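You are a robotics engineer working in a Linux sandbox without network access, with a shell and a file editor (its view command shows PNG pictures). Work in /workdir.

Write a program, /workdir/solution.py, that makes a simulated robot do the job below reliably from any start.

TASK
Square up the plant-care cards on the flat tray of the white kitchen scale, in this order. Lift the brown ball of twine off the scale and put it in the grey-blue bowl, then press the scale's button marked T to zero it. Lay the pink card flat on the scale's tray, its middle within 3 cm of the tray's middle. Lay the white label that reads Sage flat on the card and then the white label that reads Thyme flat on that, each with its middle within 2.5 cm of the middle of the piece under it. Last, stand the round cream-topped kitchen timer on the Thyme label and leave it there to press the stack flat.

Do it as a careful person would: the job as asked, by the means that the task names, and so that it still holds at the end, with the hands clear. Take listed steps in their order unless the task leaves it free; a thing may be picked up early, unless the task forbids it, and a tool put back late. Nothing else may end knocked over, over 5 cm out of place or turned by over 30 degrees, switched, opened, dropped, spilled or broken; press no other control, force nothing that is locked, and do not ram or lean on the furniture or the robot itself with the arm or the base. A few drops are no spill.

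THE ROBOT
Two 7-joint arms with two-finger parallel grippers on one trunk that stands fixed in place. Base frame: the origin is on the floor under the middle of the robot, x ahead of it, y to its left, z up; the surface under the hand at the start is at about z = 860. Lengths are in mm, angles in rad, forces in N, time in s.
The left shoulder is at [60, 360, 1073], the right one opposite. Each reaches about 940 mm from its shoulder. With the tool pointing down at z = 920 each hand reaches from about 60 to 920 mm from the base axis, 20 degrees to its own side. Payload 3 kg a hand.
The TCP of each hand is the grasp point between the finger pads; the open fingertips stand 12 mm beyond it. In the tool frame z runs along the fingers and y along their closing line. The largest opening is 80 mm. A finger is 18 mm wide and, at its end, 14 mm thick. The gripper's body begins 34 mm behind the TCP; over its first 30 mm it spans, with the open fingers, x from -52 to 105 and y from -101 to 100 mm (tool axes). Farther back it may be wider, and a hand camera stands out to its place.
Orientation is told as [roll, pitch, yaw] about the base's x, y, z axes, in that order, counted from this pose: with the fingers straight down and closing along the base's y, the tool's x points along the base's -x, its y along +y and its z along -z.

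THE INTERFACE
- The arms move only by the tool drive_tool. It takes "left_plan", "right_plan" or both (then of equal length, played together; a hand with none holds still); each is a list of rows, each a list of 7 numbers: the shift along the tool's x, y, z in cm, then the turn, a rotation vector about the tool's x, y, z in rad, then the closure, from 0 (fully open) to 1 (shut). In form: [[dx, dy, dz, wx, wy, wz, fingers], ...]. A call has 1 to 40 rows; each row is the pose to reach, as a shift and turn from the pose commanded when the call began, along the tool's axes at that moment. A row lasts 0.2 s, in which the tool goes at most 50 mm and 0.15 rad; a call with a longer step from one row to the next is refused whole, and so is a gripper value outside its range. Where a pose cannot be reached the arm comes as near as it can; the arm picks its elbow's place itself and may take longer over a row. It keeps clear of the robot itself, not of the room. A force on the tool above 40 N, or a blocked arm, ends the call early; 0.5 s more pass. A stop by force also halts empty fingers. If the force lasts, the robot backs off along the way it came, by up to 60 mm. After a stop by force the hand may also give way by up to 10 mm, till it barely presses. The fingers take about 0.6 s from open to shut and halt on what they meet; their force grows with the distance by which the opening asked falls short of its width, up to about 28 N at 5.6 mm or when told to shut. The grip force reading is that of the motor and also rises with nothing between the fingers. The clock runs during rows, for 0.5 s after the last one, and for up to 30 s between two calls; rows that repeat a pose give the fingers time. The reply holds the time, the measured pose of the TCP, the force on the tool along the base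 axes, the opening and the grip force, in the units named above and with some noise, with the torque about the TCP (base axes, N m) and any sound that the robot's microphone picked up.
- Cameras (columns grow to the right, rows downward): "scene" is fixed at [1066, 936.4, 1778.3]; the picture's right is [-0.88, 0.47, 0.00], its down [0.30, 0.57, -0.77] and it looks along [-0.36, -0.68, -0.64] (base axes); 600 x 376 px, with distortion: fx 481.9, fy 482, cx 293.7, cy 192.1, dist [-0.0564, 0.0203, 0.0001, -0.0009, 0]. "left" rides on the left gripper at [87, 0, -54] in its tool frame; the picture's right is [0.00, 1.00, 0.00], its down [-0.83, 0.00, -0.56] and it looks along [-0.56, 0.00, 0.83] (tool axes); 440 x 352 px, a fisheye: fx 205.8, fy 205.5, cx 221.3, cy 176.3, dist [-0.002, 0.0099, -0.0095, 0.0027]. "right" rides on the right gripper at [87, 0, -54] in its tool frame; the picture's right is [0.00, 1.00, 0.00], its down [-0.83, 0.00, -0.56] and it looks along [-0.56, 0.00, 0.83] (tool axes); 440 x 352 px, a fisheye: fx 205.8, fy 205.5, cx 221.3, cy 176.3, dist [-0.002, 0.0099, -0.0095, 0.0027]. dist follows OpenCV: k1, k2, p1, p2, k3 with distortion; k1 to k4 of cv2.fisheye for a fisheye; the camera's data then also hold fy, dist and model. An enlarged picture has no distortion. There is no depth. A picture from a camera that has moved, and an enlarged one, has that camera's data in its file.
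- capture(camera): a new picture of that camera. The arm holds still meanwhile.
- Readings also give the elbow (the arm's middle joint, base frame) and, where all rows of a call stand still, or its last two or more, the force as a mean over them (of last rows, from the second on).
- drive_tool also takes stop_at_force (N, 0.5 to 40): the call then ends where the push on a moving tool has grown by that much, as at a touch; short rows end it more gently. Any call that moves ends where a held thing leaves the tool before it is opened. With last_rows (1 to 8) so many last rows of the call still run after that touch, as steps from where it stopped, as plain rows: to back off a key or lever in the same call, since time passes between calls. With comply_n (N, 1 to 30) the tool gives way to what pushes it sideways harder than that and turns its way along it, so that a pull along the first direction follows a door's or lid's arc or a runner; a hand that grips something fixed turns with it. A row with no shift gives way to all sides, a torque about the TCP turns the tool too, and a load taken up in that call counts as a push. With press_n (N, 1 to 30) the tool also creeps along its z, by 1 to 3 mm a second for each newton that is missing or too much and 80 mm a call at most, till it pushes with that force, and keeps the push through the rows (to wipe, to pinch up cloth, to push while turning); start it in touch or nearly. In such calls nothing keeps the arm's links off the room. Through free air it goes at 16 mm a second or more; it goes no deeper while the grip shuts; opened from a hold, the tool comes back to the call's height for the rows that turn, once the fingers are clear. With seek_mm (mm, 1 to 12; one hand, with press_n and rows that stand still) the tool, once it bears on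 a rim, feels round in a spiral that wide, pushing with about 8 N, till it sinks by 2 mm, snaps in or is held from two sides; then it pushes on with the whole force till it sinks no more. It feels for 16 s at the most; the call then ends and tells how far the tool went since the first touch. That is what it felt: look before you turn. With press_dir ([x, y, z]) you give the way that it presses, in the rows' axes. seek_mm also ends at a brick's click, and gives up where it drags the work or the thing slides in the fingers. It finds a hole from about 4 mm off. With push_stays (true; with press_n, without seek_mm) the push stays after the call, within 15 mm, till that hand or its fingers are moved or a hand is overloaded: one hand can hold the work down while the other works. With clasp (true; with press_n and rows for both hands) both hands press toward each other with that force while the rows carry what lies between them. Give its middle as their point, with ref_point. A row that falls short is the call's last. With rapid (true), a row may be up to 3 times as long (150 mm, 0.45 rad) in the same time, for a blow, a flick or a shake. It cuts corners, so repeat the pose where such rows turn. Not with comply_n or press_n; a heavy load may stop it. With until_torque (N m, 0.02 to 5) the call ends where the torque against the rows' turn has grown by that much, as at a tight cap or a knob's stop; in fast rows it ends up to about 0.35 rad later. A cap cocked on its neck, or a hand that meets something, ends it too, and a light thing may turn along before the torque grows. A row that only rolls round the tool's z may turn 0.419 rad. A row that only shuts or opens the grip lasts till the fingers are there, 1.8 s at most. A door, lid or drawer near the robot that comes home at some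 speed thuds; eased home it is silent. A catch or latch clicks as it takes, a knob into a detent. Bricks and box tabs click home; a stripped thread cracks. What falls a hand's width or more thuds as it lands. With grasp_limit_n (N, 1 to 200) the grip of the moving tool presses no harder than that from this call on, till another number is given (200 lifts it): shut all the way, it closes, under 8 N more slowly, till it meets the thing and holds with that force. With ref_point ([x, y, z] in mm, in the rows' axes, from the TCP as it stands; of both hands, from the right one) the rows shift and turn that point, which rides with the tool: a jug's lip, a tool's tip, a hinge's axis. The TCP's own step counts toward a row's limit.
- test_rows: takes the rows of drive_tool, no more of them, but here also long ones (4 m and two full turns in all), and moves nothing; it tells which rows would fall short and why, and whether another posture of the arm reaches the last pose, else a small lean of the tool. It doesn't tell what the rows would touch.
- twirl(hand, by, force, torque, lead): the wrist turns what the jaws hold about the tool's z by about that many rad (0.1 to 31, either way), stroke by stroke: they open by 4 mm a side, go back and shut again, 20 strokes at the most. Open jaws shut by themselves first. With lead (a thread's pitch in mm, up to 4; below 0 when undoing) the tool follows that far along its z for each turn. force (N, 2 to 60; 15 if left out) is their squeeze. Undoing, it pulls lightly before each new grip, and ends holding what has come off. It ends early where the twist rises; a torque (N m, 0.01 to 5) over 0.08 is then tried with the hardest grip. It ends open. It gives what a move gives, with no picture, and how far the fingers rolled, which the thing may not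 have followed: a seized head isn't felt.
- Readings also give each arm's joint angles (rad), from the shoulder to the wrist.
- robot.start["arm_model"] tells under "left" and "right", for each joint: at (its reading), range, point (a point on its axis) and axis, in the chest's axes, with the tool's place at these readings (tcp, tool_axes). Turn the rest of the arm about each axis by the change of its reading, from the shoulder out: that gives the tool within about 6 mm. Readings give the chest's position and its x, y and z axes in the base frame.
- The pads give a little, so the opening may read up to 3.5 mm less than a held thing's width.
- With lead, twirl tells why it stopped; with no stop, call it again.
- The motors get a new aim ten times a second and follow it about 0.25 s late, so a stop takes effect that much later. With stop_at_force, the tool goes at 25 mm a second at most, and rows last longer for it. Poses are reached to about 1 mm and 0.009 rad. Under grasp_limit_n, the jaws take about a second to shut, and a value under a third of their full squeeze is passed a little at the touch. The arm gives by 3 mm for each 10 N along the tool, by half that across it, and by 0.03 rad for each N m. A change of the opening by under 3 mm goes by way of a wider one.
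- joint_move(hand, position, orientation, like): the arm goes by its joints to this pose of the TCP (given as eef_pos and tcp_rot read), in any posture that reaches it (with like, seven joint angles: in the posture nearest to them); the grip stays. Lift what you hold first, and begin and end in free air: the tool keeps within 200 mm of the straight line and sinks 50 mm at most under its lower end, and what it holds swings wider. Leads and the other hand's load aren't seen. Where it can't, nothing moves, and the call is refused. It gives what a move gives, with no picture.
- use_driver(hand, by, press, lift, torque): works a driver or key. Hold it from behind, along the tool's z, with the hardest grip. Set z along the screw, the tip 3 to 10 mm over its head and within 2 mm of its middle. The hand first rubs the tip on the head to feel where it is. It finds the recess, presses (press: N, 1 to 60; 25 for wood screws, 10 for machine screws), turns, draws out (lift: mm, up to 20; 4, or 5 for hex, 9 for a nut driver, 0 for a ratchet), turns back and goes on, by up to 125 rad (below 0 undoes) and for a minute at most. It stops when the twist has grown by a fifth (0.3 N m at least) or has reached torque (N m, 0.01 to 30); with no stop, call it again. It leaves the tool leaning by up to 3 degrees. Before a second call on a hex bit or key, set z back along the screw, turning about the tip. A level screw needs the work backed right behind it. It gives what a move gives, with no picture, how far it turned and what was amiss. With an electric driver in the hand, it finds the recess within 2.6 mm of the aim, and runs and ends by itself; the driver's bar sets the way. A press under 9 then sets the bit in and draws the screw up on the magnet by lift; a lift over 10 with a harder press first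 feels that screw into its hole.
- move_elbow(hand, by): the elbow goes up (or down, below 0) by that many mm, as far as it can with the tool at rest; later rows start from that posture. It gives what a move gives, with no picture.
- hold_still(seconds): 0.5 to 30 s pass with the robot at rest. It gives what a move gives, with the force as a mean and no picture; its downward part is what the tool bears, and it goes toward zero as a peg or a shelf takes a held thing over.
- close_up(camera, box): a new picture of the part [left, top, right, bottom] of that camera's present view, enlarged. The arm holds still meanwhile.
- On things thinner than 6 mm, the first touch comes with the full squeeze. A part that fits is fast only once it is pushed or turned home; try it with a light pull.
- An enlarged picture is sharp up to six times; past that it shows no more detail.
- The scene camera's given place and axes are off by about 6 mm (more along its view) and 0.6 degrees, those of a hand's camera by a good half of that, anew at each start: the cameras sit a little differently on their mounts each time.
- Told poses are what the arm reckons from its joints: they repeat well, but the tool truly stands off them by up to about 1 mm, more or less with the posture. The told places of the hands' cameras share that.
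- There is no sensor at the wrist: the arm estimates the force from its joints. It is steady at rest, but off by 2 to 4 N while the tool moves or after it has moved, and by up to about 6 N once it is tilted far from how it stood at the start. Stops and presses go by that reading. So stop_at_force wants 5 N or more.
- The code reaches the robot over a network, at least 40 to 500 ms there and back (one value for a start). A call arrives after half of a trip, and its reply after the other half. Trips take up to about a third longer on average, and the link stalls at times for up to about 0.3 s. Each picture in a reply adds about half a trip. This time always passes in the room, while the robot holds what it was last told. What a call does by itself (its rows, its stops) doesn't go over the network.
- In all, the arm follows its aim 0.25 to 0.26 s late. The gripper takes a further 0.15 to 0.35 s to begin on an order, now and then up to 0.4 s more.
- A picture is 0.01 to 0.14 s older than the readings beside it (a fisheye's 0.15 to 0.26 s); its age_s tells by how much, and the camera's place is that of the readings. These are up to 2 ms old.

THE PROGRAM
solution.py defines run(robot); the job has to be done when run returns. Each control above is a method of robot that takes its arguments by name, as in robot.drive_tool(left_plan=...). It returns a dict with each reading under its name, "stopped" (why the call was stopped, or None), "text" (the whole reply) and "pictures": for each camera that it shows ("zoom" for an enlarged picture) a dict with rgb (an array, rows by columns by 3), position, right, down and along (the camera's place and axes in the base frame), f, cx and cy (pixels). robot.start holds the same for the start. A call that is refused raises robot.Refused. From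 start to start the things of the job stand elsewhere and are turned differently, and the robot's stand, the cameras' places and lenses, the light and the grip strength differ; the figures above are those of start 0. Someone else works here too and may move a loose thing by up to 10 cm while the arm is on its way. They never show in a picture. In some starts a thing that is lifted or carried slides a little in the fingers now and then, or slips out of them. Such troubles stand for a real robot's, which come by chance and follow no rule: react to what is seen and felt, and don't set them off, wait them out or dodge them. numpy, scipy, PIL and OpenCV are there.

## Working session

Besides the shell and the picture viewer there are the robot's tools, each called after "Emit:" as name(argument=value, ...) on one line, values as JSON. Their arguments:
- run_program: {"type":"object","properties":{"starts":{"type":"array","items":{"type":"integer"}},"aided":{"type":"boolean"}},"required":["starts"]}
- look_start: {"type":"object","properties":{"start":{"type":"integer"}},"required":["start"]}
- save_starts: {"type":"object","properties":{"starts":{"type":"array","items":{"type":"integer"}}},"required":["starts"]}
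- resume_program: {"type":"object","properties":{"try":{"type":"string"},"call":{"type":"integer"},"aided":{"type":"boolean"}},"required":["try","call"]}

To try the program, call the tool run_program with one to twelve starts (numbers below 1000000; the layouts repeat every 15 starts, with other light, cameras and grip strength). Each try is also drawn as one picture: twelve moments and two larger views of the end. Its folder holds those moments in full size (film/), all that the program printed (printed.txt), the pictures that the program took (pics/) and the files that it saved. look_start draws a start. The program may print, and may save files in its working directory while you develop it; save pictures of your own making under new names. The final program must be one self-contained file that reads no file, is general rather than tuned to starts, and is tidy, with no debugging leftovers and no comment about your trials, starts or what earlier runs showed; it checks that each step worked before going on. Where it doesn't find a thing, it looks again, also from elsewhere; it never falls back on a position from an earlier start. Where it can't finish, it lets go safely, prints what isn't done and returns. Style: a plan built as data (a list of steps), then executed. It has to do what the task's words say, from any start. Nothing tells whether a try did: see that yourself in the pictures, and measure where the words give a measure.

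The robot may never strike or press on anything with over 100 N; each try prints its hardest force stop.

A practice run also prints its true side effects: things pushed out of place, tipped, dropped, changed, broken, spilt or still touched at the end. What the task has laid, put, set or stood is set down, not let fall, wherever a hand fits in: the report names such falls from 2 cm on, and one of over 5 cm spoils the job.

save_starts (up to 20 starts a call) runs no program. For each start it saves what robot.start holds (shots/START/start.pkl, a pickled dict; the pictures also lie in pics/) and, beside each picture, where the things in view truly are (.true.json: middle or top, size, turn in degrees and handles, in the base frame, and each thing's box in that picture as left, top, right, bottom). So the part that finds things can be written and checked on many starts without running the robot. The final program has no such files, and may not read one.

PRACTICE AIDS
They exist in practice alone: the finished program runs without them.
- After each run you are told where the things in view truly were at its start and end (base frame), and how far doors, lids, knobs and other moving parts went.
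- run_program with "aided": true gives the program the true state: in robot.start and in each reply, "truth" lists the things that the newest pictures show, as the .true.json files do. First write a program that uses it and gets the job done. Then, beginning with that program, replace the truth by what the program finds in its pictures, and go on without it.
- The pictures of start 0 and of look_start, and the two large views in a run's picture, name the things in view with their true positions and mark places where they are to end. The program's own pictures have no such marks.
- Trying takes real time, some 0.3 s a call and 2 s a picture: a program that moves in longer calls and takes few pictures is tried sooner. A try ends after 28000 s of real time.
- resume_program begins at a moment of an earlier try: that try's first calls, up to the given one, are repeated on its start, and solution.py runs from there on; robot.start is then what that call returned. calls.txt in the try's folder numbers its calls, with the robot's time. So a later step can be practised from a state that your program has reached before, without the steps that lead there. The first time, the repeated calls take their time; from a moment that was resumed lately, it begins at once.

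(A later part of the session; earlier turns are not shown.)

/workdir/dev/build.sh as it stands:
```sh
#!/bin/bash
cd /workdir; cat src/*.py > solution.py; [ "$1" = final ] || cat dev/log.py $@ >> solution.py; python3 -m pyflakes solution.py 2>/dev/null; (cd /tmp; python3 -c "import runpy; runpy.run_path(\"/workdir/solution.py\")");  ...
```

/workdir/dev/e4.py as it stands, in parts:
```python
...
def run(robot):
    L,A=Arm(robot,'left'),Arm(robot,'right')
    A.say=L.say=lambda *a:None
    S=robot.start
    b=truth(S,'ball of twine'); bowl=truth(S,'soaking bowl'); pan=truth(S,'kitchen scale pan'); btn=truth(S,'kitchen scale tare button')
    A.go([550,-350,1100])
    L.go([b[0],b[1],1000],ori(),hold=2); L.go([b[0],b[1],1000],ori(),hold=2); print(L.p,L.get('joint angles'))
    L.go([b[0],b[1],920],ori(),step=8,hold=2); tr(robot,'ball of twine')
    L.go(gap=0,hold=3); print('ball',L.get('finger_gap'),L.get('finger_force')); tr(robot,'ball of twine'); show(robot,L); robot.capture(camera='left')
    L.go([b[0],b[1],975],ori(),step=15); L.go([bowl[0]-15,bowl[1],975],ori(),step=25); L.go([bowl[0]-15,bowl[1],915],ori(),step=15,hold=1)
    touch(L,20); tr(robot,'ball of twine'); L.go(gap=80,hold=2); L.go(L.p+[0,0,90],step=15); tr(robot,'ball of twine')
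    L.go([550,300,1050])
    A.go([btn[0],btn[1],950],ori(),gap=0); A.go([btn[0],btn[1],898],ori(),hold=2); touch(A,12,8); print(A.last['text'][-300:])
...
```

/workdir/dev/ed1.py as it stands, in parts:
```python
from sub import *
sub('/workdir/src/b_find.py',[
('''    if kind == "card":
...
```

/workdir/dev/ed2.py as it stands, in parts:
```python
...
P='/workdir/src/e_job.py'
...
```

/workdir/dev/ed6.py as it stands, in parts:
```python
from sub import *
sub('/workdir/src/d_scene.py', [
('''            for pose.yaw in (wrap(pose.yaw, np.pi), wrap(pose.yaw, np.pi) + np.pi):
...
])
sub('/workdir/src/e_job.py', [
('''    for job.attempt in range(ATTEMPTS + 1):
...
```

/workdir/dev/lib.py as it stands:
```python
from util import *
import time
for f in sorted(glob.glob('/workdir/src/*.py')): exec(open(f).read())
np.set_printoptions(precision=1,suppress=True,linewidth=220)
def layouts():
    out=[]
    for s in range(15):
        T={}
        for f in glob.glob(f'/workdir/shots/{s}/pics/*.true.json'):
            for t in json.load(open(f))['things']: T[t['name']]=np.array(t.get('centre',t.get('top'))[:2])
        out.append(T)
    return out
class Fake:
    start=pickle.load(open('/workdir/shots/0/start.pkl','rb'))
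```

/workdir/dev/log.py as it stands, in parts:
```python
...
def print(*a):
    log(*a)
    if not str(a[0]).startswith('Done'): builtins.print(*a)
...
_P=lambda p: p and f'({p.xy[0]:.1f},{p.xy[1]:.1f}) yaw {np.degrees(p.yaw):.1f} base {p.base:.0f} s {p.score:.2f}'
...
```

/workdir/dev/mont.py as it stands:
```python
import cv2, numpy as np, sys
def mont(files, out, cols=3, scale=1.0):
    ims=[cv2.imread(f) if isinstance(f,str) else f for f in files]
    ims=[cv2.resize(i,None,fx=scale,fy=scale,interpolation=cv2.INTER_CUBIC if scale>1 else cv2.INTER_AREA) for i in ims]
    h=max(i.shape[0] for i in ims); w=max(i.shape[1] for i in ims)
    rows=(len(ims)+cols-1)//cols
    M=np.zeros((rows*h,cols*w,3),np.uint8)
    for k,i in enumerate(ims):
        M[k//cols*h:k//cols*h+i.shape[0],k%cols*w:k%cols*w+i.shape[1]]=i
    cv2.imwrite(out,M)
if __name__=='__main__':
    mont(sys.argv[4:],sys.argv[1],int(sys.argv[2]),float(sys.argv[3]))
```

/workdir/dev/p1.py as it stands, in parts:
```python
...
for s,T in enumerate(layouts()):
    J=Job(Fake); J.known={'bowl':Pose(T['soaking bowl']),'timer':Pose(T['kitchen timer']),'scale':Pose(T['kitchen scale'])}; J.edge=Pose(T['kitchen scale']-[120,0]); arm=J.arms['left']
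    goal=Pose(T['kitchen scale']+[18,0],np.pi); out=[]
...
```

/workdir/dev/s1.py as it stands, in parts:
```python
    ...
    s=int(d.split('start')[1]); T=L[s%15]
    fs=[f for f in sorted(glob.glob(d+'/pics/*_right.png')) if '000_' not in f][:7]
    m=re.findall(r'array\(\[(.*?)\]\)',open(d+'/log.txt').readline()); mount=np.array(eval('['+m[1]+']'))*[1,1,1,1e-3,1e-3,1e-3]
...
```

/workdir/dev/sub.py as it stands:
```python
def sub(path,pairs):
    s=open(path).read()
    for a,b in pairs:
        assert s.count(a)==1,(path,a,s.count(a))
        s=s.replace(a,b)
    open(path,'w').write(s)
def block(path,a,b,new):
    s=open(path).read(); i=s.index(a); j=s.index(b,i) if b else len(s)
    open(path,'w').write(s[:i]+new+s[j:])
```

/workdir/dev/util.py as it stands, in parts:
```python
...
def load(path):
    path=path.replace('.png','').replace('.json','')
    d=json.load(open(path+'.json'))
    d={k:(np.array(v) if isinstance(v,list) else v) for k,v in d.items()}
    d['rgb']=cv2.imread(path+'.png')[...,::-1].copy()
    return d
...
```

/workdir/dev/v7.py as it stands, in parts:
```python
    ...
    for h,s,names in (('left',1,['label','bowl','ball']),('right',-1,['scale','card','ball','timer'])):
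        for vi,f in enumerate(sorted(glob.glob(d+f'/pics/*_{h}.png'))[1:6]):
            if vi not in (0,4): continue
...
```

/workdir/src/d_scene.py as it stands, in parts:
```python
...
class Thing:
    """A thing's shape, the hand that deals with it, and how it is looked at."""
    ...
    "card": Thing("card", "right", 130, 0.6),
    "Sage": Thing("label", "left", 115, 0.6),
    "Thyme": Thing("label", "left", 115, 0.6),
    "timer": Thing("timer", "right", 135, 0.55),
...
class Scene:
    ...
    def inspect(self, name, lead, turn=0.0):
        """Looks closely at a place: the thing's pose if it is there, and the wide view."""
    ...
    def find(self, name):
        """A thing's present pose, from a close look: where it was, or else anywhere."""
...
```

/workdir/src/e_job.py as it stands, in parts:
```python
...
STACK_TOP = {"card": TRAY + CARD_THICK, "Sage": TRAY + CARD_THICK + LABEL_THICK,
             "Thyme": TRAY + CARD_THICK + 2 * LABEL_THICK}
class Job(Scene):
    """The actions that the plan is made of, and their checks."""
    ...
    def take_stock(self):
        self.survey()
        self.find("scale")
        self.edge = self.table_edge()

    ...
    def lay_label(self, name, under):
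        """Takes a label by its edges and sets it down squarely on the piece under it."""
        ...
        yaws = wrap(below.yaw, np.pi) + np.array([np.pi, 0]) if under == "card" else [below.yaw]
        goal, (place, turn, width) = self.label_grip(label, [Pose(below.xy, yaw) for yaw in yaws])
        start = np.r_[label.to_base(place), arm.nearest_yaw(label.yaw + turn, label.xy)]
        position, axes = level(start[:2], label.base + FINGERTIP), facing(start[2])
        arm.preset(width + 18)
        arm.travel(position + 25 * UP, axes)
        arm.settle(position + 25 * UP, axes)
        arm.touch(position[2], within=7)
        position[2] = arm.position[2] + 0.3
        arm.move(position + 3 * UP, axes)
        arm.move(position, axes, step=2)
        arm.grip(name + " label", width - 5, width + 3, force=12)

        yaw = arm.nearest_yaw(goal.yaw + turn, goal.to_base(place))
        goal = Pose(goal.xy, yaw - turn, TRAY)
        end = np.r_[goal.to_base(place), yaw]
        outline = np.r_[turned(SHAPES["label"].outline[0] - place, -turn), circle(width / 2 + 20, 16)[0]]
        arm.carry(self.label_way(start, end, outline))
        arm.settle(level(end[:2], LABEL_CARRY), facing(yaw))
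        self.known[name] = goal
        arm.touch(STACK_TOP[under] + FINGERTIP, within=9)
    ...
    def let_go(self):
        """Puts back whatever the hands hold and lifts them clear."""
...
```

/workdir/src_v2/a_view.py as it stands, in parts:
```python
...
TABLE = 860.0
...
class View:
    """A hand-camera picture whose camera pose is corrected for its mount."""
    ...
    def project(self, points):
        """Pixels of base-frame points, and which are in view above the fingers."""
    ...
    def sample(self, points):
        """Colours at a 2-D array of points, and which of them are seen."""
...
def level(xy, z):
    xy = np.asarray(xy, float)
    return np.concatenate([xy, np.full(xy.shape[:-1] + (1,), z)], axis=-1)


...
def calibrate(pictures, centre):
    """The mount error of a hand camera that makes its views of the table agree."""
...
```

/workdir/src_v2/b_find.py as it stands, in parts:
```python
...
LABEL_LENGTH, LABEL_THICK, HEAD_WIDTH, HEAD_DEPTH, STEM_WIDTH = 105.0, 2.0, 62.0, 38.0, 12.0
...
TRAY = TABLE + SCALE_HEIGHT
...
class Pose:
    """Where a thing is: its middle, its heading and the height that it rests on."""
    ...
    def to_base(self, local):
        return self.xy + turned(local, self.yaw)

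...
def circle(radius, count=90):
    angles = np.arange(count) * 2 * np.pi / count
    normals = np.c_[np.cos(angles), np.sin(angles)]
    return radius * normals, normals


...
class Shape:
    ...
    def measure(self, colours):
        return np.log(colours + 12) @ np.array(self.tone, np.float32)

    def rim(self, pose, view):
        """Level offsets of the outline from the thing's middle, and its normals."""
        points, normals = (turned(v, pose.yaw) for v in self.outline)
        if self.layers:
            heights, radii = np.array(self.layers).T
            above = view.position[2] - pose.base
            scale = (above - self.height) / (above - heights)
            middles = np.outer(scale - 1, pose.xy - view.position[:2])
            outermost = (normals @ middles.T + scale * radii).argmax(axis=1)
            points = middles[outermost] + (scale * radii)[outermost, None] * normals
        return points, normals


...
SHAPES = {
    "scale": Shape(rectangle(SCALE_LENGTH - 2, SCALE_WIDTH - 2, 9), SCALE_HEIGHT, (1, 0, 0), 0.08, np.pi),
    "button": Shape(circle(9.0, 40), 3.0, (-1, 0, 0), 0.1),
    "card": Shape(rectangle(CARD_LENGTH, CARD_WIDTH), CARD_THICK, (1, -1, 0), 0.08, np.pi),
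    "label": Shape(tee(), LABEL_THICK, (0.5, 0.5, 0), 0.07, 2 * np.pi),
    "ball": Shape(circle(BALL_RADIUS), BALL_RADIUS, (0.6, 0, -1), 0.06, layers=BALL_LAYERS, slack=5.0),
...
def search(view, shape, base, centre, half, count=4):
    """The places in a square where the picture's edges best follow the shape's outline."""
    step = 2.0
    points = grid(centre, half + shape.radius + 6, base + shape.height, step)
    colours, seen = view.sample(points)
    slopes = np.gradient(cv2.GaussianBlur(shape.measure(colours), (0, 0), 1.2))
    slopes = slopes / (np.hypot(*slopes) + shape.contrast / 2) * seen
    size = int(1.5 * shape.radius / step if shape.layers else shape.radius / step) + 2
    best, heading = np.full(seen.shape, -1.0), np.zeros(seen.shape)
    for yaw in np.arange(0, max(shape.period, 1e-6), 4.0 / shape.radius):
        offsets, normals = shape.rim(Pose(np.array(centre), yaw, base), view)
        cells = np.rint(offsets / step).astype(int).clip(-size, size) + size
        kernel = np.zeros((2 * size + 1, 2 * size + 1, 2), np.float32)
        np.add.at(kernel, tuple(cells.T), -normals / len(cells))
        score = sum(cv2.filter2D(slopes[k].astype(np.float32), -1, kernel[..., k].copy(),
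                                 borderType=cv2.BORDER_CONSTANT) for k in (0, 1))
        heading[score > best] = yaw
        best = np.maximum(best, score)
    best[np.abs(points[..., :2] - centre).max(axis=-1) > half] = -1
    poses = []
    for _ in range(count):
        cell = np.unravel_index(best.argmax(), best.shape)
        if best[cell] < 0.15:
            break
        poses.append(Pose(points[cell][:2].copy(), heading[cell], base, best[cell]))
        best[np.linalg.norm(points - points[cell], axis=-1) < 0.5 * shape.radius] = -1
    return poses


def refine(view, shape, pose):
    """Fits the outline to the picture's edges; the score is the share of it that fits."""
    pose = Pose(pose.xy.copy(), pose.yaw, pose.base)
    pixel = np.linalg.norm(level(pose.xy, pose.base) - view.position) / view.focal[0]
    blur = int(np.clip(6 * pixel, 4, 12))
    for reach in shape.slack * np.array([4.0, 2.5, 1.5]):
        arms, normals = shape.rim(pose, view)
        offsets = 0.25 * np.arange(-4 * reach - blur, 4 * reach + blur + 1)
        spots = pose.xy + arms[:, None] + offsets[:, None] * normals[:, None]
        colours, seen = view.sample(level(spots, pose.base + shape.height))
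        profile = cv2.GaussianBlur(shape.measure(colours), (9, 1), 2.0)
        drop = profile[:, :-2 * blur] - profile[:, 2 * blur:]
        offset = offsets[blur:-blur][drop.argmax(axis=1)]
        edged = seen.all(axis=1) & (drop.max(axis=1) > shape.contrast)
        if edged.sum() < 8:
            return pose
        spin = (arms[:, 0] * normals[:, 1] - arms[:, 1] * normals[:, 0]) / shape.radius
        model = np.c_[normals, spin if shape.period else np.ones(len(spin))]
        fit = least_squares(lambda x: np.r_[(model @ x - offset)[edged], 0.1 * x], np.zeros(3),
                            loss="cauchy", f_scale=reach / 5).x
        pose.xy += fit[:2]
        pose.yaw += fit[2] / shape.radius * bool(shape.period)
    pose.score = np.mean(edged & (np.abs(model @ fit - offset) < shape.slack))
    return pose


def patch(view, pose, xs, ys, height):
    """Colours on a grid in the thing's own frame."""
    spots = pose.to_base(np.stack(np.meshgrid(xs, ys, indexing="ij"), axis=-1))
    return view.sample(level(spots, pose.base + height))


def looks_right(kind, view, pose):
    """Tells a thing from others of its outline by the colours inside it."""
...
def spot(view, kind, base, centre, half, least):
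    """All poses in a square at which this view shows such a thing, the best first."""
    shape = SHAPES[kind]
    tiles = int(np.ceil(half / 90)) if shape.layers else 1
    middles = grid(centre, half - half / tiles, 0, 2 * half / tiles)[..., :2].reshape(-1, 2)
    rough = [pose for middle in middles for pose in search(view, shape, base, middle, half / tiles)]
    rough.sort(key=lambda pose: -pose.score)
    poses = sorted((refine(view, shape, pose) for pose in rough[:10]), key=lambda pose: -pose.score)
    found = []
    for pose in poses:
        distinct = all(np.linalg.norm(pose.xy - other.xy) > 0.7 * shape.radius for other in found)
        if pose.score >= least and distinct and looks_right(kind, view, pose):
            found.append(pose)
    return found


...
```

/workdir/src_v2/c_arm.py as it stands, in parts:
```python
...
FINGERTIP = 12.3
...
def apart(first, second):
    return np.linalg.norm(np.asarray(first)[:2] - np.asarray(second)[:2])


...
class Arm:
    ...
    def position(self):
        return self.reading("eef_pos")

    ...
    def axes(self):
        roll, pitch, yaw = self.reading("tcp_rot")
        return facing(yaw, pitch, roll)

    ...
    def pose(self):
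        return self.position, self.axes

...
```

View /workdir/dev/m109.png

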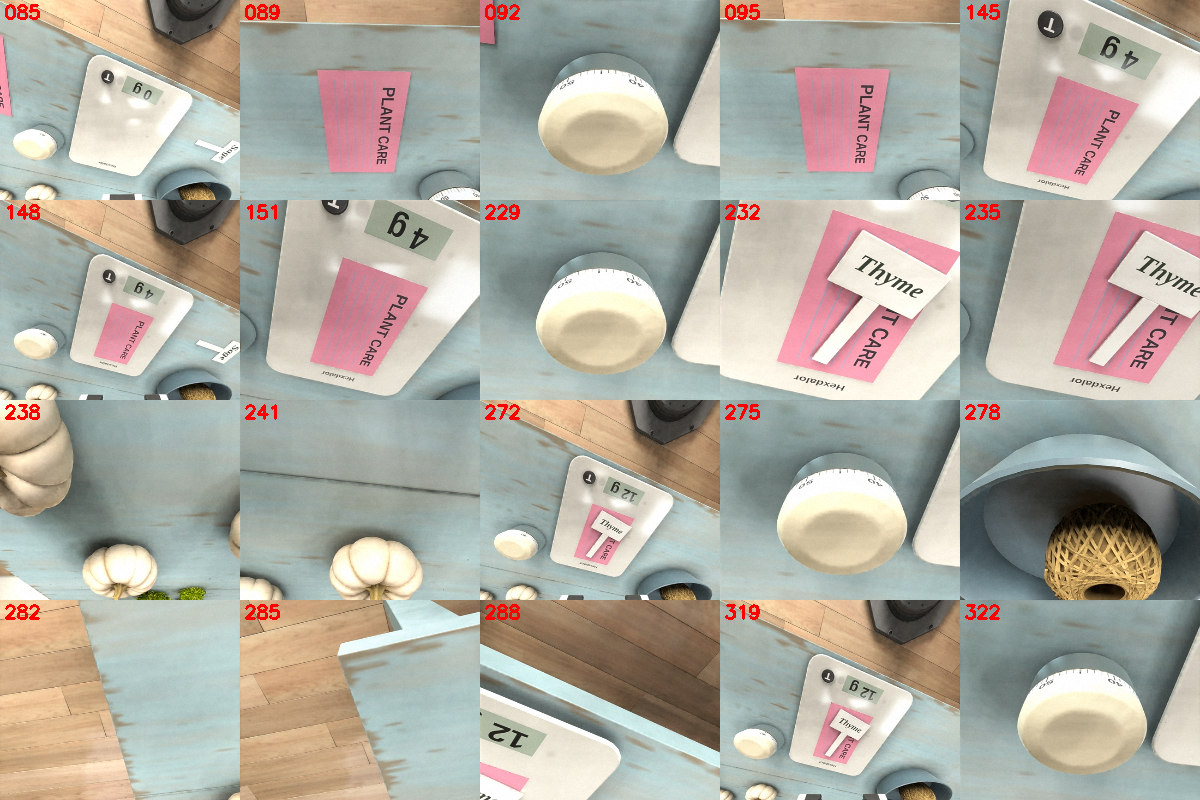

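View /workdir/dev/ends025.png

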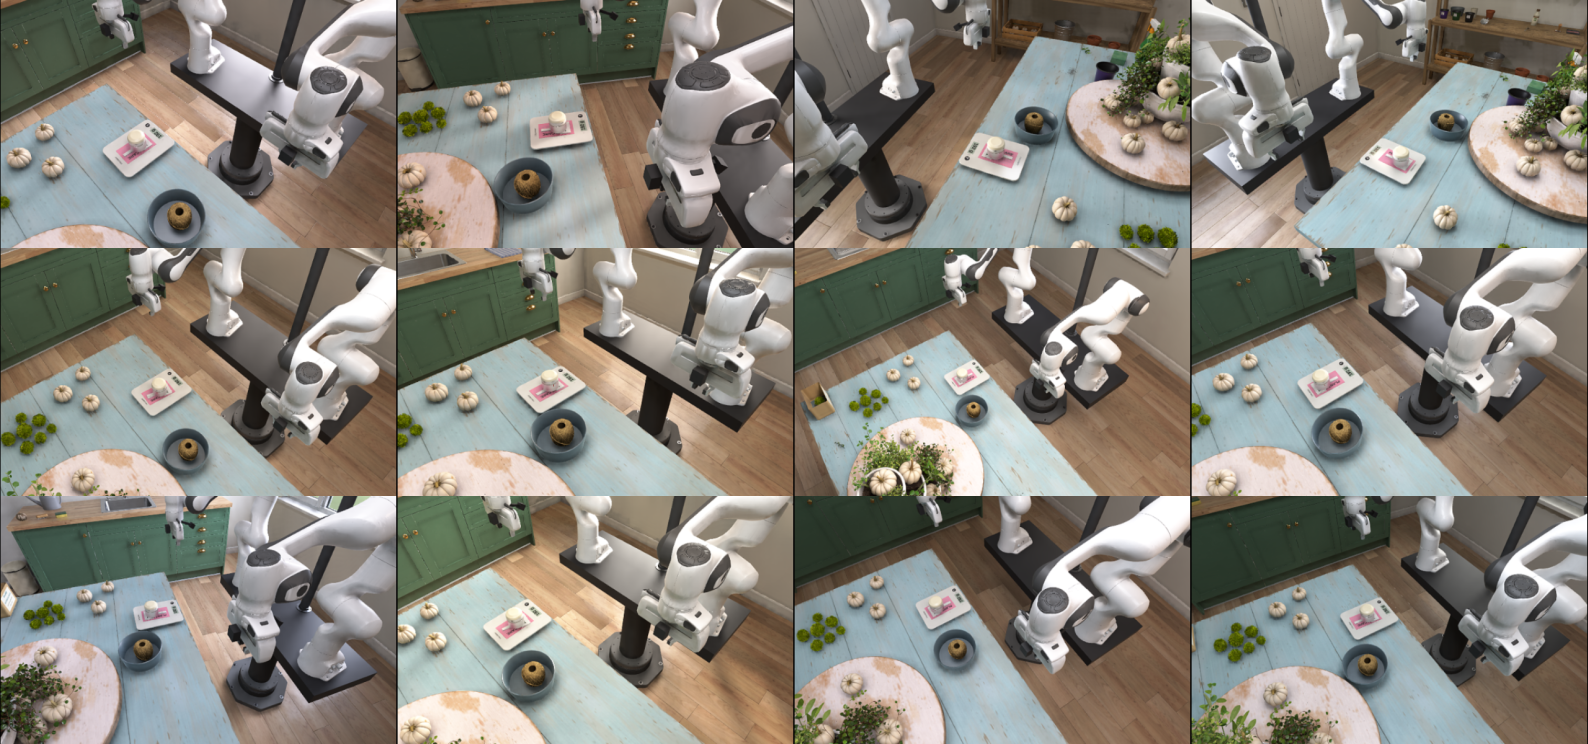

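```bash
cd /workdir/dev && cat util.py | head -30; cat > t109.py <<'EOF'
from lib import *
for n in ('092','229','275','322'):
    v=View(load(f'/workdir/runs/025_start109/pics/{n}_zoom.png'))
    sh=SHAPES['timer']
    for p in search(v,sh,TABLE,np.array([758.,-244]),20)[:2]:
        r=refine(v,sh,p)
        span=np.linspace(-.4,.4,25)*sh.radius
        c,seen=patch(v,r,span,span,61); R,G,B=np.log(np.median(c[seen],axis=0)+5); l=c[seen].sum(-1)
        print(n,p.xy,round(p.score,2),r.xy,round(r.score,2),looks_right('timer',v,r),round(R-B,2),round(R-G,2),round(np.percentile(l,2)/np.median(l),2))
EOF
python3 t109.py
```

```text
import json,glob,pickle,sys,os
sys.path.insert(0,'/workdir/dev')
from base import *
from mont import mont
def load(path):
    path=path.replace('.png','').replace('.json','')
    d=json.load(open(path+'.json'))
    d={k:(np.array(v) if isinstance(v,list) else v) for k,v in d.items()}
    d['rgb']=cv2.imread(path+'.png')[...,::-1].copy()
    return d
def top(pic,c,half,z,res=0.5):
    a=np.arange(-half,half,res)
    X,Y=np.meshgrid(c[0]-a,c[1]-a,indexing='ij')
    uv=project(pic,np.stack([X,Y,np.full_like(X,z)],-1)).astype(np.float32)
    return cv2.remap(pic['rgb'],uv[...,0],uv[...,1],cv2.INTER_CUBIC)
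def grid(im,c,half,res,step=10):
    im=im.copy()
    for k in np.arange(-(half//step)*step,half,step):
        i=int((half+k)/res); col=(255,0,0) if k==0 else (0,0,0)
        o=im.copy(); cv2.line(o,(i,0),(i,9999),col,1); cv2.line(o,(0,i),(9999,i),col,1); im=cv2.addWeighted(im,.7,o,.3,0)
    return im
092 [ 757. -243.] 0.62 [ 758.6 -244.4] 0.73 True 0.25 0.08 0.89
092 [ 767. -255.] 0.21 [ 758.6 -244.6] 0.69 True 0.25 0.07 0.89
229 [ 759. -245.] 0.62 [ 758.6 -244.6] 0.76 True 0.26 0.08 0.88
229 [ 769. -257.] 0.18 [ 758.6 -244.7] 0.77 True 0.26 0.08 0.88
275 [ 759. -243.] 0.61 [ 758.5 -244. ] 0.78 True 0.25 0.07 0.88
275 [ 769. -255.] 0.2 [ 758.6 -244.1] 0.77 True 0.25 0.08 0.88
322 [ 757. -245.] 0.62 [ 758.3 -244.6] 0.72 True 0.25 0.07 0.88
322 [ 769. -255.] 0.19 [ 758.3 -244.7] 0.7 True 0.25 0.07 0.88
```

```bash
cd /workdir/dev && cat > t109.py <<'EOF'
from lib import *
d='/workdir/runs/025_start109/pics/'
fs=sorted(glob.glob(d+'*_right.png'))
print([f[-13:-10] for f in fs[:8]])
pics=[load(f) for f in fs if not f.endswith('000_right.png')][:6]
mount=calibrate(pics,(680,-240)); print(mount*[1,1,1,1e3,1e3,1e3])
for n in ('092','229','275','322'):
    v=View(load(d+f'{n}_zoom.png'),mount)
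    sh=SHAPES['timer']
    for c in ([758.,-244],[757.2,-243.3],[759,-245]):
      for p in search(v,sh,TABLE,np.array(c),20)[:1]:
        r=refine(v,sh,p)
        span=np.linspace(-.4,.4,25)*sh.radius
        c,seen=patch(v,r,span,span,61); R,G,B=np.log(np.median(c[seen],axis=0)+5); l=c[seen].sum(-1)
        print(n,p.xy,round(p.score,2),r.xy,round(r.score,2),looks_right('timer',v,r),round(R-B,2),round(R-G,2),round(np.percentile(l,2)/np.median(l),2))
EOF
python3 t109.py; grep -h "inspect timer" ../runs/0{12,13,14,21}_*/log.txt | grep -o -E "\-> .* s [0-9.]+" | awk '{print $NF}' | sort | uniq -c | tr '\n' ';'
```

```text
['000', '019', '022', '024', '027', '029', '031', '034']
[ 0.7  1.2 11.2 -3.3  3.3  2.4]
092 [ 759. -243.] 0.54 [ 756.6 -243.1] 0.76 True 0.25 0.07 0.91
092 [ 760.2 -242.3] 0.54 [ 756.6 -243.1] 0.76 True 0.25 0.07 0.91
092 [ 760. -242.] 0.54 [ 756.6 -243.1] 0.74 True 0.25 0.07 0.91
229 [ 761. -243.] 0.49 [ 756.7 -243.3] 0.49 True 0.25 0.08 0.9
229 [ 760.2 -242.3] 0.51 [ 756.7 -243.4] 0.49 True 0.25 0.08 0.9
229 [ 760. -242.] 0.5 [ 756.7 -243.3] 0.49 True 0.25 0.08 0.9
275 [ 761. -241.] 0.49 [ 756.7 -242.9] 0.5 True 0.25 0.08 0.9
275 [ 760.2 -242.3] 0.5 [ 756.7 -242.9] 0.5 True 0.25 0.08 0.9
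275 [ 760. -242.] 0.51 [ 756.7 -242.9] 0.5 True 0.25 0.08 0.91
322 [ 759. -243.] 0.55 [ 756.5 -243.4] 0.76 True 0.25 0.07 0.9
322 [ 758.2 -242.3] 0.55 [ 756.5 -243.4] 0.76 True 0.25 0.07 0.9
322 [ 760. -242.] 0.54 [ 756.5 -243.4] 0.76 True 0.25 0.07 0.9
      2 0.73;      1 0.77;      2 0.79;      2 0.82;      1 0.86;      1 0.87;      1 0.90;      1 0.91;      2 0.92;      1 0.93;      3 0.96;      4 0.97;     10 0.98;     17 0.99;     73 1.00;
```

```bash
cd /workdir/dev && cat >> t109.py <<'EOF'
ims=[]
for n,m in (('092',mount),('229',mount),('229',np.zeros(6))):
    v=View(load(d+f'{n}_zoom.png'),m)
    r=refine(v,sh,Pose(np.array([758.,-244])))
    arms,normals=sh.rim(r,v)
    im=np.ascontiguousarray(v.rgb[...,::-1]).astype(np.uint8)
    me=sh.measure(v.rgb); me=np.clip((me-me.min())/(me.max()-me.min())*255,0,255).astype(np.uint8); me=cv2.cvtColor(me,cv2.COLOR_GRAY2BGR)
    for q in v.project(level(r.xy+arms,TABLE+sh.height))[0]:
        for i in (im,me): cv2.circle(i,tuple(q.round().astype(int)),1,(0,0,255),-1)
    ims+=[im,me]
    offs=np.arange(-8,8,.25)
    c,_=v.sample(level(r.xy+arms[:,None]+offs[:,None]*normals[:,None],TABLE+sh.height))
    pr=cv2.GaussianBlur(sh.measure(c),(9,1),2.); dr=pr[:,:-8]-pr[:,8:]
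    print(n,offs[4:-4][dr.argmax(1)][::3],np.round(dr.max(1)[::3],2).tolist())
mont(ims[0::2]+ims[1::2],'m109.png',3,0.9)
for n in ('089','095'):
  for m in (mount,np.zeros(6)):
    v=View(load(d+f'{n}_zoom.png'),m); print(n,spot(v,'card',TABLE,np.array([669.,-347]),20,0.1)[:1])
EOF
python3 t109.py | tail -12
```

```text
275 [ 760.2 -242.3] 0.5 [ 756.7 -242.9] 0.5 True 0.25 0.08 0.9
275 [ 760. -242.] 0.51 [ 756.7 -242.9] 0.5 True 0.25 0.08 0.91
322 [ 759. -243.] 0.55 [ 756.5 -243.4] 0.76 True 0.25 0.07 0.9
322 [ 758.2 -242.3] 0.55 [ 756.5 -243.4] 0.76 True 0.25 0.07 0.9
322 [ 760. -242.] 0.54 [ 756.5 -243.4] 0.76 True 0.25 0.07 0.9
092 [-0.2 -0.2 -0.2 -0.2 -0.2 -0.5 -0.5 -0.2  0.   0.   0.  -0.5 -6.2 -6.8 -7.  -3.8  5.2  4.8  3.8 -6.5 -5.8 -5.  -0.2  0.   0.  -0.8 -0.5 -0.5 -0.2 -0.2] [0.17000000178813934, 0.1599999964237213, 0.14000000059604645, 0.14000000059604645, 0.14000000059604645, 0.1599999964237213, 0.1599999964237213, 0.15000000596046448, 0.12999999523162842, 0.14000000059604645, 0.12999999523162842, 0.09000000357627869, 0.05999999865889549, 0.07999999821186066, 0.03999999910593033, 0.019999999552965164, 0.03999999910593033, 0.03999999910593033, 0.07000000029802322, 0.10000000149011612, 0.10999999940395355, 0.07000000029802322, 0.10999999940395355, 0.12999999523162842, 0.15000000596046448, 0.18000000715255737, 0.18000000715255737, 0.1899999976158142, 0.18000000715255737, 0.18000000715255737]
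229 [-0.5 -0.5 -0.5 -0.8 -0.8 -0.8 -0.8 -0.5 -0.2 -0.2  0.  -5.  -6.5 -7.  -7.   5.2  5.2  5.   4.  -6.8 -6.  -5.   0.   0.  -0.2 -0.8 -0.8 -0.5 -0.5 -0.5] [0.17000000178813934, 0.17000000178813934, 0.15000000596046448, 0.14000000059604645, 0.14000000059604645, 0.15000000596046448, 0.15000000596046448, 0.1599999964237213, 0.11999999731779099, 0.11999999731779099, 0.14000000059604645, 0.07000000029802322, 0.10000000149011612, 0.09000000357627869, 0.03999999910593033, 0.019999999552965164, 0.029999999329447746, 0.03999999910593033, 0.05999999865889549, 0.10000000149011612, 0.11999999731779099, 0.10999999940395355, 0.07999999821186066, 0.11999999731779099, 0.15000000596046448, 0.1899999976158142, 0.20000000298023224, 0.18000000715255737, 0.1899999976158142, 0.17000000178813934]
229 [-2.8 -2.8 -2.8 -2.2 -2.  -1.5 -0.8  0.   1.5  2.8  3.5  3.8 -0.8 -1.8 -2.2 -2.8 -3.  -2.8 -2.5 -2.  -1.5 -0.8  2.8  1.8  0.2 -0.5 -1.2 -1.8 -2.2 -2.5] [0.17000000178813934, 0.18000000715255737, 0.15000000596046448, 0.14000000059604645, 0.12999999523162842, 0.14000000059604645, 0.1599999964237213, 0.1599999964237213, 0.14000000059604645, 0.11999999731779099, 0.12999999523162842, 0.09000000357627869, 0.09000000357627869, 0.10999999940395355, 0.11999999731779099, 0.10000000149011612, 0.09000000357627869, 0.10000000149011612, 0.10000000149011612, 0.10999999940395355, 0.11999999731779099, 0.07999999821186066, 0.12999999523162842, 0.12999999523162842, 0.1599999964237213, 0.18000000715255737, 0.1899999976158142, 0.17000000178813934, 0.17000000178813934, 0.1599999964237213]
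089 [Pose(xy=array([ 668.7, -346.1]), yaw=np.float64(0.0002880577246251753), base=860.0, score=np.float64(1.0))]
089 [Pose(xy=array([ 661.5, -349.5]), yaw=np.float64(0.0010809966490309478), base=860.0, score=np.float64(0.5))]
095 [Pose(xy=array([ 668.4, -346.2]), yaw=np.float64(9.294970721823107e-05), base=860.0, score=np.float64(1.0))]
095 [Pose(xy=array([ 661.2, -349.6]), yaw=np.float64(0.0006313536566431295), base=860.0, score=np.float64(0.5))]
```

View /workdir/dev/m109.png

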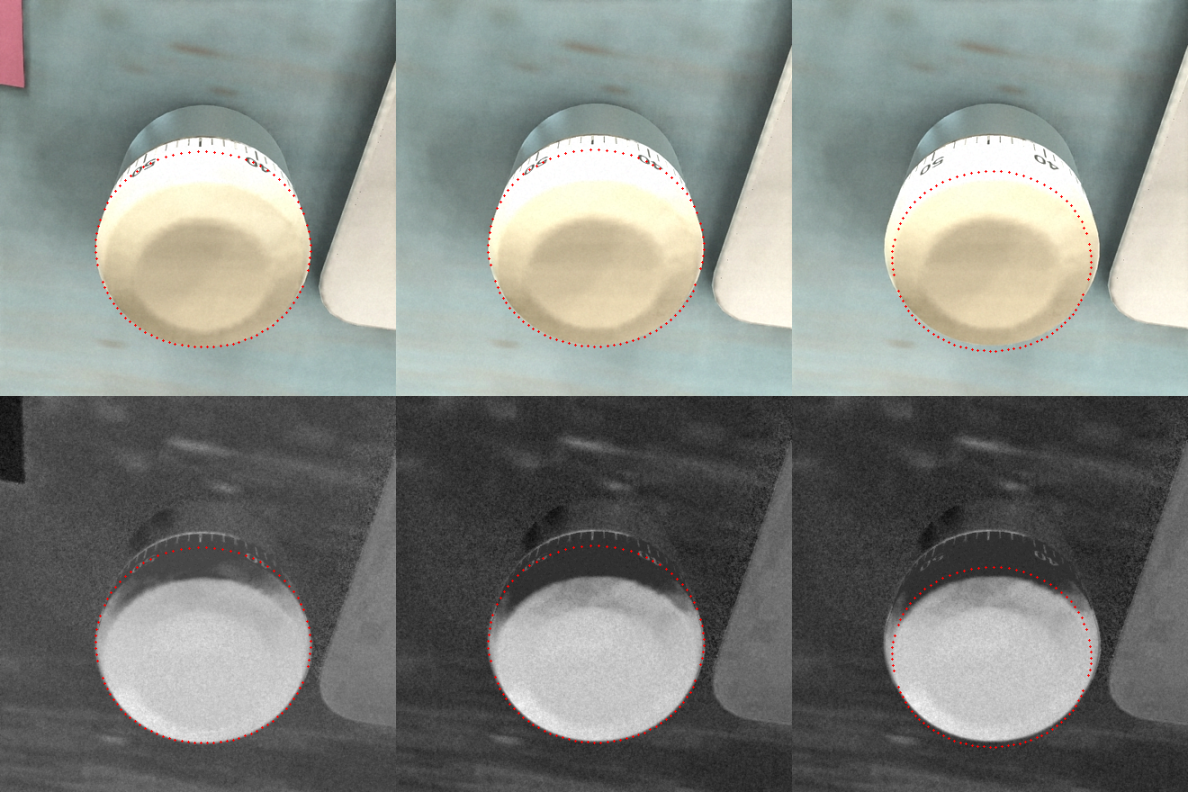

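```bash
cd /workdir/dev && cat > ed7.py <<'EOF'
from sub import *
sub('/workdir/src/b_find.py', [
('''    def rim(self, pose, view):''', '''    def burnt_out(self, colours):
        """Where a measure of hue alone tells nothing, since the picture is overexposed."""
        return (colours.min(axis=-1) > 240) & np.isclose(sum(self.tone), 0)

    def rim(self, pose, view):'''),
('''        edged = seen.all(axis=1) & (drop.max(axis=1) > shape.contrast)
''', '''        telling = ~shape.burnt_out(colours[:, len(offsets) // 2 - 6])
        edged = telling & seen.all(axis=1) & (drop.max(axis=1) > shape.contrast)
'''),
('''    pose.score = np.mean(edged & (np.abs(model @ fit - offset) < shape.slack))
''', '''    fitting = edged & (np.abs(model @ fit - offset) < shape.slack)
    pose.score = fitting.mean() / max(telling.mean(), 0.6)
'''),
])
EOF
python3 ed7.py; cat > ttimer.py <<'EOF'
from lib import *
import re
from multiprocessing import Pool
cv2.setNumThreads(1)
old={}
for f in sorted(glob.glob('/workdir/src_v2/[ab]*.py')): exec(open(f).read(),old)
L=layouts()
def one(d):
    s=int(d.split('start')[-1]); T=L[s%15]; out=[]
    mounts={}
    for h,sg in (('left',1),('right',-1)):
        fs=[f for f in sorted(glob.glob(d+f'/pics/*_{h}.png')) if not f.endswith(f'000_{h}.png')][:6]
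        m=calibrate([load(f) for f in fs],(680,sg*240)); mounts[h]=np.zeros(6) if m is None else m
    allp=sorted(glob.glob(d+'/pics/*.png')); zs=[f for f in allp if 'zoom' in f]
    for f in zs:
        prev=allp[allp.index(f)-1]; h='left' if 'left' in prev[-12:] else 'right'
        v=View(load(f),mounts[h])
        c=v.position[:2]+v.axes[:2,2]*(TABLE+40-v.position[2])/v.axes[2,2]
        for base in (TABLE,TRAY):
            a=old['spot'](v,'timer',base,c,30,0.3)[:1]; b=spot(v,'timer',base,c,30,0.3)[:1]
            if a or b:
                p=(b or a)[0]
                true=apart(p.xy,T['kitchen timer'])<25 or (f in zs[-2:] and apart(p.xy,T['kitchen scale pan'])<40)
                right=(apart(p.xy,T['kitchen timer'])<25)==(base==TABLE)
                out.append((f[14:],base,true,right,a[0].score if a else 0,b[0].score if b else 0,apart(a[0].xy,b[0].xy) if a and b else 0))
    return out,np.array(list(mounts.values()))
ds=[d for r in ('012','013','014','021','025') for d in sorted(glob.glob(f'/workdir/runs/{r}_start*'))]
with Pool(os.cpu_count()) as P: R=P.map(one,ds)
pickle.dump((ds,R),open('ttimer.pkl','wb'))
rows=[r for o,_ in R for r in o]
t=[r for r in rows if r[2] and r[3]]
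print(len(t),'true; lowest old'); 
for r in sorted(t,key=lambda r:r[4])[:10]: print(r[0],r[1],round(r[4],2),round(r[5],2),round(r[6],1))
print('lowest new')
for r in sorted(t,key=lambda r:r[5])[:6]: print(r[0],r[1],round(r[4],2),round(r[5],2),round(r[6],1))
print('false')
for r in sorted([r for r in rows if not r[2]],key=lambda r:-r[5])[:12]: print(r[0],r[1],round(r[4],2),round(r[5],2))
print('mount sd',(np.concatenate([m for _,m in R]).std(0)*[1,1,1,1e3,1e3,1e3]), 'uncalibrated',sum((~m.any(1)).sum() for _,m in R))
EOF
nproc; time python3 ttimer.py
```

```text
2
152 true; lowest old
025_start109/pics/229_zoom.png 860.0 0.49 1.0 0.4
025_start109/pics/275_zoom.png 860.0 0.5 1.0 0.3
014_start38/pics/209_zoom.png 860.0 0.7 1.0 0.1
014_start38/pics/087_zoom.png 860.0 0.72 1.0 0.0
025_start109/pics/092_zoom.png 860.0 0.76 1.0 0.0
025_start109/pics/322_zoom.png 860.0 0.76 1.0 0.0
014_start36/pics/207_zoom.png 860.0 0.77 0.77 0.0
025_start103/pics/096_zoom.png 860.0 0.77 1.0 0.5
025_start103/pics/212_zoom.png 860.0 0.78 1.0 0.3
025_start103/pics/228_zoom.png 878.0 0.78 0.98 0.0
lowest new
014_start36/pics/207_zoom.png 860.0 0.77 0.77 0.0
014_start36/pics/082_zoom.png 860.0 0.79 0.79 0.0
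014_start36/pics/222_zoom.png 878.0 0.79 0.79 0.0
014_start31/pics/248_zoom.png 878.0 0.9 0.9 0.0
014_start39/pics/084_zoom.png 860.0 0.91 0.91 0.0
014_start39/pics/206_zoom.png 860.0 0.92 0.92 0.0
false
012_start5/pics/213_zoom.png 860.0 1.0 1.0
012_start5/pics/221_zoom.png 860.0 1.0 1.0
012_start5/pics/213_zoom.png 878.0 0.43 0.43
025_start103/pics/089_zoom.png 878.0 0 0.39
012_start5/pics/221_zoom.png 878.0 0.37 0.37
021_start63/pics/145_zoom.png 878.0 0.36 0.36
013_start7/pics/164_zoom.png 860.0 0 0.35
013_start7/pics/192_zoom.png 860.0 0 0.35
021_start63/pics/145_zoom.png 860.0 0.34 0.34
021_start69/pics/146_zoom.png 860.0 0.34 0.34
021_start72/pics/179_zoom.png 860.0 0.34 0.34
025_start104/pics/177_zoom.png 860.0 0.34 0.34
mount sd [2.  2.2 4.6 3.8 3.9 3.6] uncalibrated 0
real	1m0.484s
user	1m46.999s
sys	0m2.513s
```

```bash
cd /workdir && python3 - <<'EOF'
import re,glob,numpy as np,collections
S=collections.defaultdict(list)
for f in sorted(glob.glob('runs/01[234]_*/log.txt')+glob.glob('runs/021_*/log.txt')):
    rows=[]
    for l in open(f):
        m=re.match(r' +inspect (\w+) lead \(([-\d.]+),([-\d.]+)\).*?-> (None|\(([-\d.]+),([-\d.]+)\).* s ([\d.]+)) t ([\d.]+)',l)
        if m: rows.append(m)
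    for k,m in enumerate(rows):
        if m[4]!='None': S[m[1]].append((float(m[7]),f[5:16],m[8]))
        else:
            nx=next((n for n in rows[k:] if n[1]==m[1] and n[4]!='None'),None)
            if nx and np.hypot(float(nx[5])-float(m[2]),float(nx[6])-float(m[3]))<15: print('missed',f[5:16],m[1],m[8])
for k,v in S.items(): print(k,len(v),sorted(v)[:5])
EOF
```

```text
missed 014_start42 card 252.3
scale 102 [(0.89, '013_start13', '112.1'), (0.9, '013_start23', '124.4'), (0.9, '013_start23', '60.7'), (0.92, '012_start2/', '125.8'), (0.92, '013_start7/', '111.2')]
timer 121 [(0.73, '014_start38', '137.9'), (0.73, '014_start38', '363.4'), (0.77, '014_start36', '349.0'), (0.79, '014_start36', '132.2'), (0.79, '014_start36', '381.6')]
bowl 75 [(0.77, '012_start4/', '74.2'), (0.77, '013_start13', '67.3'), (0.81, '014_start33', '63.2'), (0.81, '021_start63', '61.7'), (0.81, '021_start64', '68.2')]
ball 92 [(0.72, '014_start32', '98.6'), (0.78, '014_start32', '91.0'), (0.79, '014_start38', '69.2'), (0.81, '014_start32', '112.9'), (0.81, '021_start68', '77.7')]
card 299 [(0.85, '014_start34', '168.5'), (0.86, '014_start34', '181.5'), (0.99, '014_start31', '167.6'), (0.99, '014_start42', '149.0'), (0.99, '021_start64', '184.5')]
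Sage 84 [(0.97, '012_start1/', '330.2'), (0.97, '014_start39', '245.1'), (0.98, '021_start60', '304.4'), (0.99, '012_start6/', '283.1'), (0.99, '013_start10', '318.2')]
Thyme 86 [(0.61, '013_start23', '404.7'), (0.61, '014_start40', '363.4'), (0.73, '014_start38', '354.1'), (0.74, '013_start14', '397.6'), (0.78, '021_start73', '367.3')]
```

```bash
cd /workdir/dev && grep -E "timer" ../runs/012_start5/log.txt | cut -c1-150 | tail -8; cat > ed8.py <<'EOF'
from sub import *
sub('/workdir/src/b_find.py', [
('colours[:, len(offsets) // 2 - 6]', 'colours[:, np.searchsorted(offsets, -1.5)]'),
('''axis=-1) < 0.5 * shape.radius] = -1''', '''axis=-1) < min(0.5 * shape.radius, half / 3)] = -1'''),
('''    found = []
    for pose in poses:
        distinct = all(np.linalg.norm(pose.xy - other.xy) > 0.7 * shape.radius for other in found)
''', '''    found, spacing = [], min(0.7 * shape.radius, half / 4)
    for pose in poses:
        distinct = all(np.linalg.norm(pose.xy - other.xy) > spacing for other in found)
'''),
])
sub('/workdir/src/d_scene.py', [
('''Thing("label", "left", 115, 0.6),
    "Thyme": Thing("label", "left", 115, 0.6)''', '''Thing("label", "left", 115, 0.4),
    "Thyme": Thing("label", "left", 115, 0.4)'''),
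])
EOF
python3 ed8.py; cat > off.py <<'EOF'
OFFS=[(0,4,0),(5,0,0),(3,8,0),(-9,-4,0.15),(4,14,0),(-6,-10,-0.4),(5,30,0.3),(0,0,0)]
def run(robot):
    job=Job(robot); job.take_stock(); job.find("bowl"); job.find("card"); sage=job.find("Sage"); job.find("Thyme")
    arm=job.arms['left']
    def truth():
        r=robot.capture(camera='left')
        return [(t['name'][:5],t['centre'],t.get('turn',t.get('turned',t.get('yaw')))) for t in r['truth'] if 'label' in t['name']]
    for dx,dy,a in OFFS:
        job.known['Sage']=Pose(sage.to_base([dx,dy]),sage.yaw+a,TRAY)
        try: job.lay_label('Thyme','Sage')
        except Trouble as t: print('trouble',t); job.let_go()
        p,_=job.inspect('Thyme',job.known['Thyme'])
        print((dx,dy,a),_P(p),truth())
        if p: job.known['Thyme']=p
EOF
cd ..; dev/build.sh dev/off.py; awk '$4=="close_up"{printf "%s:%s ", $1,$2}' runs/025_start110/calls.txt; python3 -c "
import json;print(json.load(open('/workdir/shots/0/pics/000_scene.true.json'))['things'][0])"
```

```text
    grip timer gap 61.2 f 34.7 at [ 709.5 -264.9  893.5] t 364.5 cpu 0.0
While trying to stand the timer on the Thyme label: the timer slipped out of the fingers
    inspect timer lead (709.0,-265.1) yaw 0.0 base 860 s 1.00 -> None t 373.4 cpu 0.0
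    inspect timer lead (695.9,-205.5) yaw 0.0 base 860 s 9.67 -> (696.3,-205.3) yaw 0.0 base 860 s 1.00 t 375.6 cpu 0.0
    inspect timer lead (696.3,-205.3) yaw 0.0 base 860 s 1.00 -> (696.0,-205.4) yaw 0.0 base 860 s 1.00 t 391.1 cpu 0.0
    grip timer gap 61.4 f 35.1 at [ 695.7 -205.7  894.5] t 398.7 cpu 0.0
    inspect timer lead (666.1,-59.7) yaw 0.0 base 878 s 0.00 -> (669.3,-56.2) yaw 0.0 base 878 s 0.96 t 419.9 cpu 0.1
Done: stand the timer on the Thyme label
1259 solution.py
29:58.1 37:71.5 40:76.5 55:110.6 58:113.1 62:120.3 70:133.9 73:145.8 76:149.9 79:152.6 89:170.7 106:206.5 116:229.4 119:231.9 122:234.6 126:252.0 145:293.4 148:296.7 151:301.7 168:354.0 172:362.1 185:393.4 {'name': 'ball of twine', 'centre': [710.0, -60.0, 913.0], 'size': [74.0, 74.0, 71.0], 'yaw': -90.0, 'tilt': 0, 'foot_top_z': [878.0, 949.0], 'box': [224, 169, 252, 200]}
```

Emit:
resume_program(try="025_start110", call=151, aided=true)

```text
start 110: the program ran to its end; ended at 731 s after 197 calls; force stops 0; side effects: none; picture: runs/026_start110/film.png
truly, at the start (base frame, mm): ball of twine middle [660.0, -60.0, 913.0], turned -90.0 degrees; soaking bowl middle [696.0, 177.0, 890.0], turned 16.0 degrees; kitchen scale tare button middle [554.0, -115.0, 879.0], slid to -0.0 (shut 0.0, open 2.0); index card middle [583.0, -267.0, 861.0], turned 0.0 degrees; kitchen scale pan top [658.0, -60.0, 878.0], turned -90.0 degrees; sage plant label middle [560.0, 121.0, 861.0], turned 0.0 degrees; thyme plant label middle [642.0, 455.0, 861.0], turned 0.0 degrees; kitchen timer middle [709.0, -266.0, 877.0], turned 146.0 degrees; dial middle [709.0, -266.0, 908.0], turned to 0.0 degrees (shut 0.0, open 355.0); kitchen scale middle [640.0, -60.0, 869.0],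 turned -90.0 degrees; mini pumpkin middle [861.0, -360.0, 893.0], turned -166.0 degrees
truly, at the end (base frame, mm): ball of twine middle [687.0, 180.0, 899.0], turned -71.0 degrees; soaking bowl middle [696.0, 177.0, 890.0], turned 16.0 degrees; kitchen scale tare button middle [554.0, -115.0, 879.0], slid to -0.0 (shut 0.0, open 2.0); index card middle [656.0, -60.0, 879.0], turned 2.0 degrees; kitchen scale pan top [658.0, -60.0, 878.0], turned -90.0 degrees; sage plant label middle [652.0, -59.0, 880.0], turned -88.0 degrees; thyme plant label middle [653.0, -59.0, 882.0], turned -89.0 degrees; kitchen timer middle [709.0, -266.0, 877.0], turned 146.0 degrees; kitchen scale middle [640.0, -60.0, 869.0], turned -90.0 degrees; dial middle [709.0, -266.0, 908.0], turned to 0.0 degrees (shut 0.0, open 355.0); mini pumpkin middle [910.0, -190.0, 893.0], turned -27.0 degrees; mini pumpkin middle [861.0, -360.0, 893.0], turned -166.0 degrees; mini pumpkin middle [980.0, -309.0, 892.0], turned -125.0 degrees
truly, parts that move: kitchen scale tare button slides from 0 (shut) to 2 (open) mm: -0 at the start, -0 to 1.5 on the way, -0 at the end; dial turns from 0 (shut) to 355 (open) degrees: 0 at the start, 0 to 0 on the way, 0 at the end; wire vine sprig turns from 0 (shut) to 80 (open) degrees: 0 at the start, 0 to 0 on the way, 0 at the end; wire vine sprig turns from 0 (shut) to 80 (open) degrees: 0 at the start, 0 to 0 on the way, 0 at the end; wire vine sprig turns from 0 (shut) to 80 (open) degrees: 0 at the start, 0 to 0 on the way, 0 at the end; wire vine sprig turns from 0 (shut) to 80 (open) degrees: 0 at the start, 0 to 0 on the way, 0 at the end; wire vine sprig turns from 0 (shut) to 80 (open) degrees: 0 at the start, 0 to 0 on the way, 0 at the end;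 wire vine sprig turns from 0 (shut) to 80 (open) degrees: 0 at the start, 0 to 0 on the way, 0 at the end
(0, 4, 0) (657.7,-59.0) yaw 1.5 base 878 s 0.59 [('sage ', [654.0, -59.0, 880.0], -88.0), ('thyme', [654.0, -55.0, 882.0], -88.0)]
(5, 0, 0) (660.9,-59.5) yaw 2.3 base 878 s 0.90 [('sage ', [657.0, -59.0, 880.0], -88.0), ('thyme', [658.0, -59.0, 882.0], -88.0)]
(3, 8, 0) (658.1,-52.1) yaw 1.7 base 878 s 0.87 [('sage ', [654.0, -51.0, 880.0], -88.0), ('thyme', [655.0, -51.0, 882.0], -88.0)]
(-9, -4, 0.15) (646.7,-64.5) yaw 10.3 base 878 s 0.92 [('sage ', [643.0, -64.0, 880.0], -80.0), ('thyme', [644.0, -64.0, 882.0], -80.0)]
(4, 14, 0) (659.9,-44.8) yaw 1.2 base 878 s 0.92 [('sage ', [656.0, -44.0, 880.0], -89.0), ('thyme', [657.0, -44.0, 882.0], -89.0)]
(-6, -10, -0.4) (650.6,-69.0) yaw 339.1 base 878 s 0.87 [('sage ', [647.0, -68.0, 880.0], -111.0), ('thyme', [648.0, -68.0, 882.0], -111.0)]
(5, 30, 0.3) (660.4,-30.4) yaw 18.8 base 878 s 0.95 [('sage ', [657.0, -30.0, 880.0], -71.0), ('thyme', [657.0, -30.0, 882.0], -71.0)]
(0, 0, 0) (655.9,-59.9) yaw 1.6 base 878 s 0.93 [('sage ', [652.0, -59.0, 880.0], -88.0), ('thyme', [653.0, -59.0, 882.0], -89.0)]
```

```bash
cd /workdir/dev && cat > ed9.py <<'EOF'
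from sub import *
sub('/workdir/src/e_job.py', [
('''        position[2] = arm.position[2] + 0.3
''', '''        position[2] = arm.position[2] + 0.3
        if label.base == TRAY and apart(label.xy, below.xy) < HEAD_DEPTH:
            # It lies askew on the stack: the fingers must stay above the piece under it.
            position[2] = max(position[2], STACK_TOP[under] + FINGERTIP + 0.3)
'''),
])
EOF
python3 ed9.py; sed -i 's/^OFFS=.*/OFFS=[(0,6,0),(7,0,0),(3,9,0),(-9,-4,0.15),(4,14,0),(-6,-10,-0.4),(15,-15,0),(5,26,0.3),(0,0,0)]/' off.py; cd ..; dev/build.sh dev/off.py
```

```text
1262 solution.py
```

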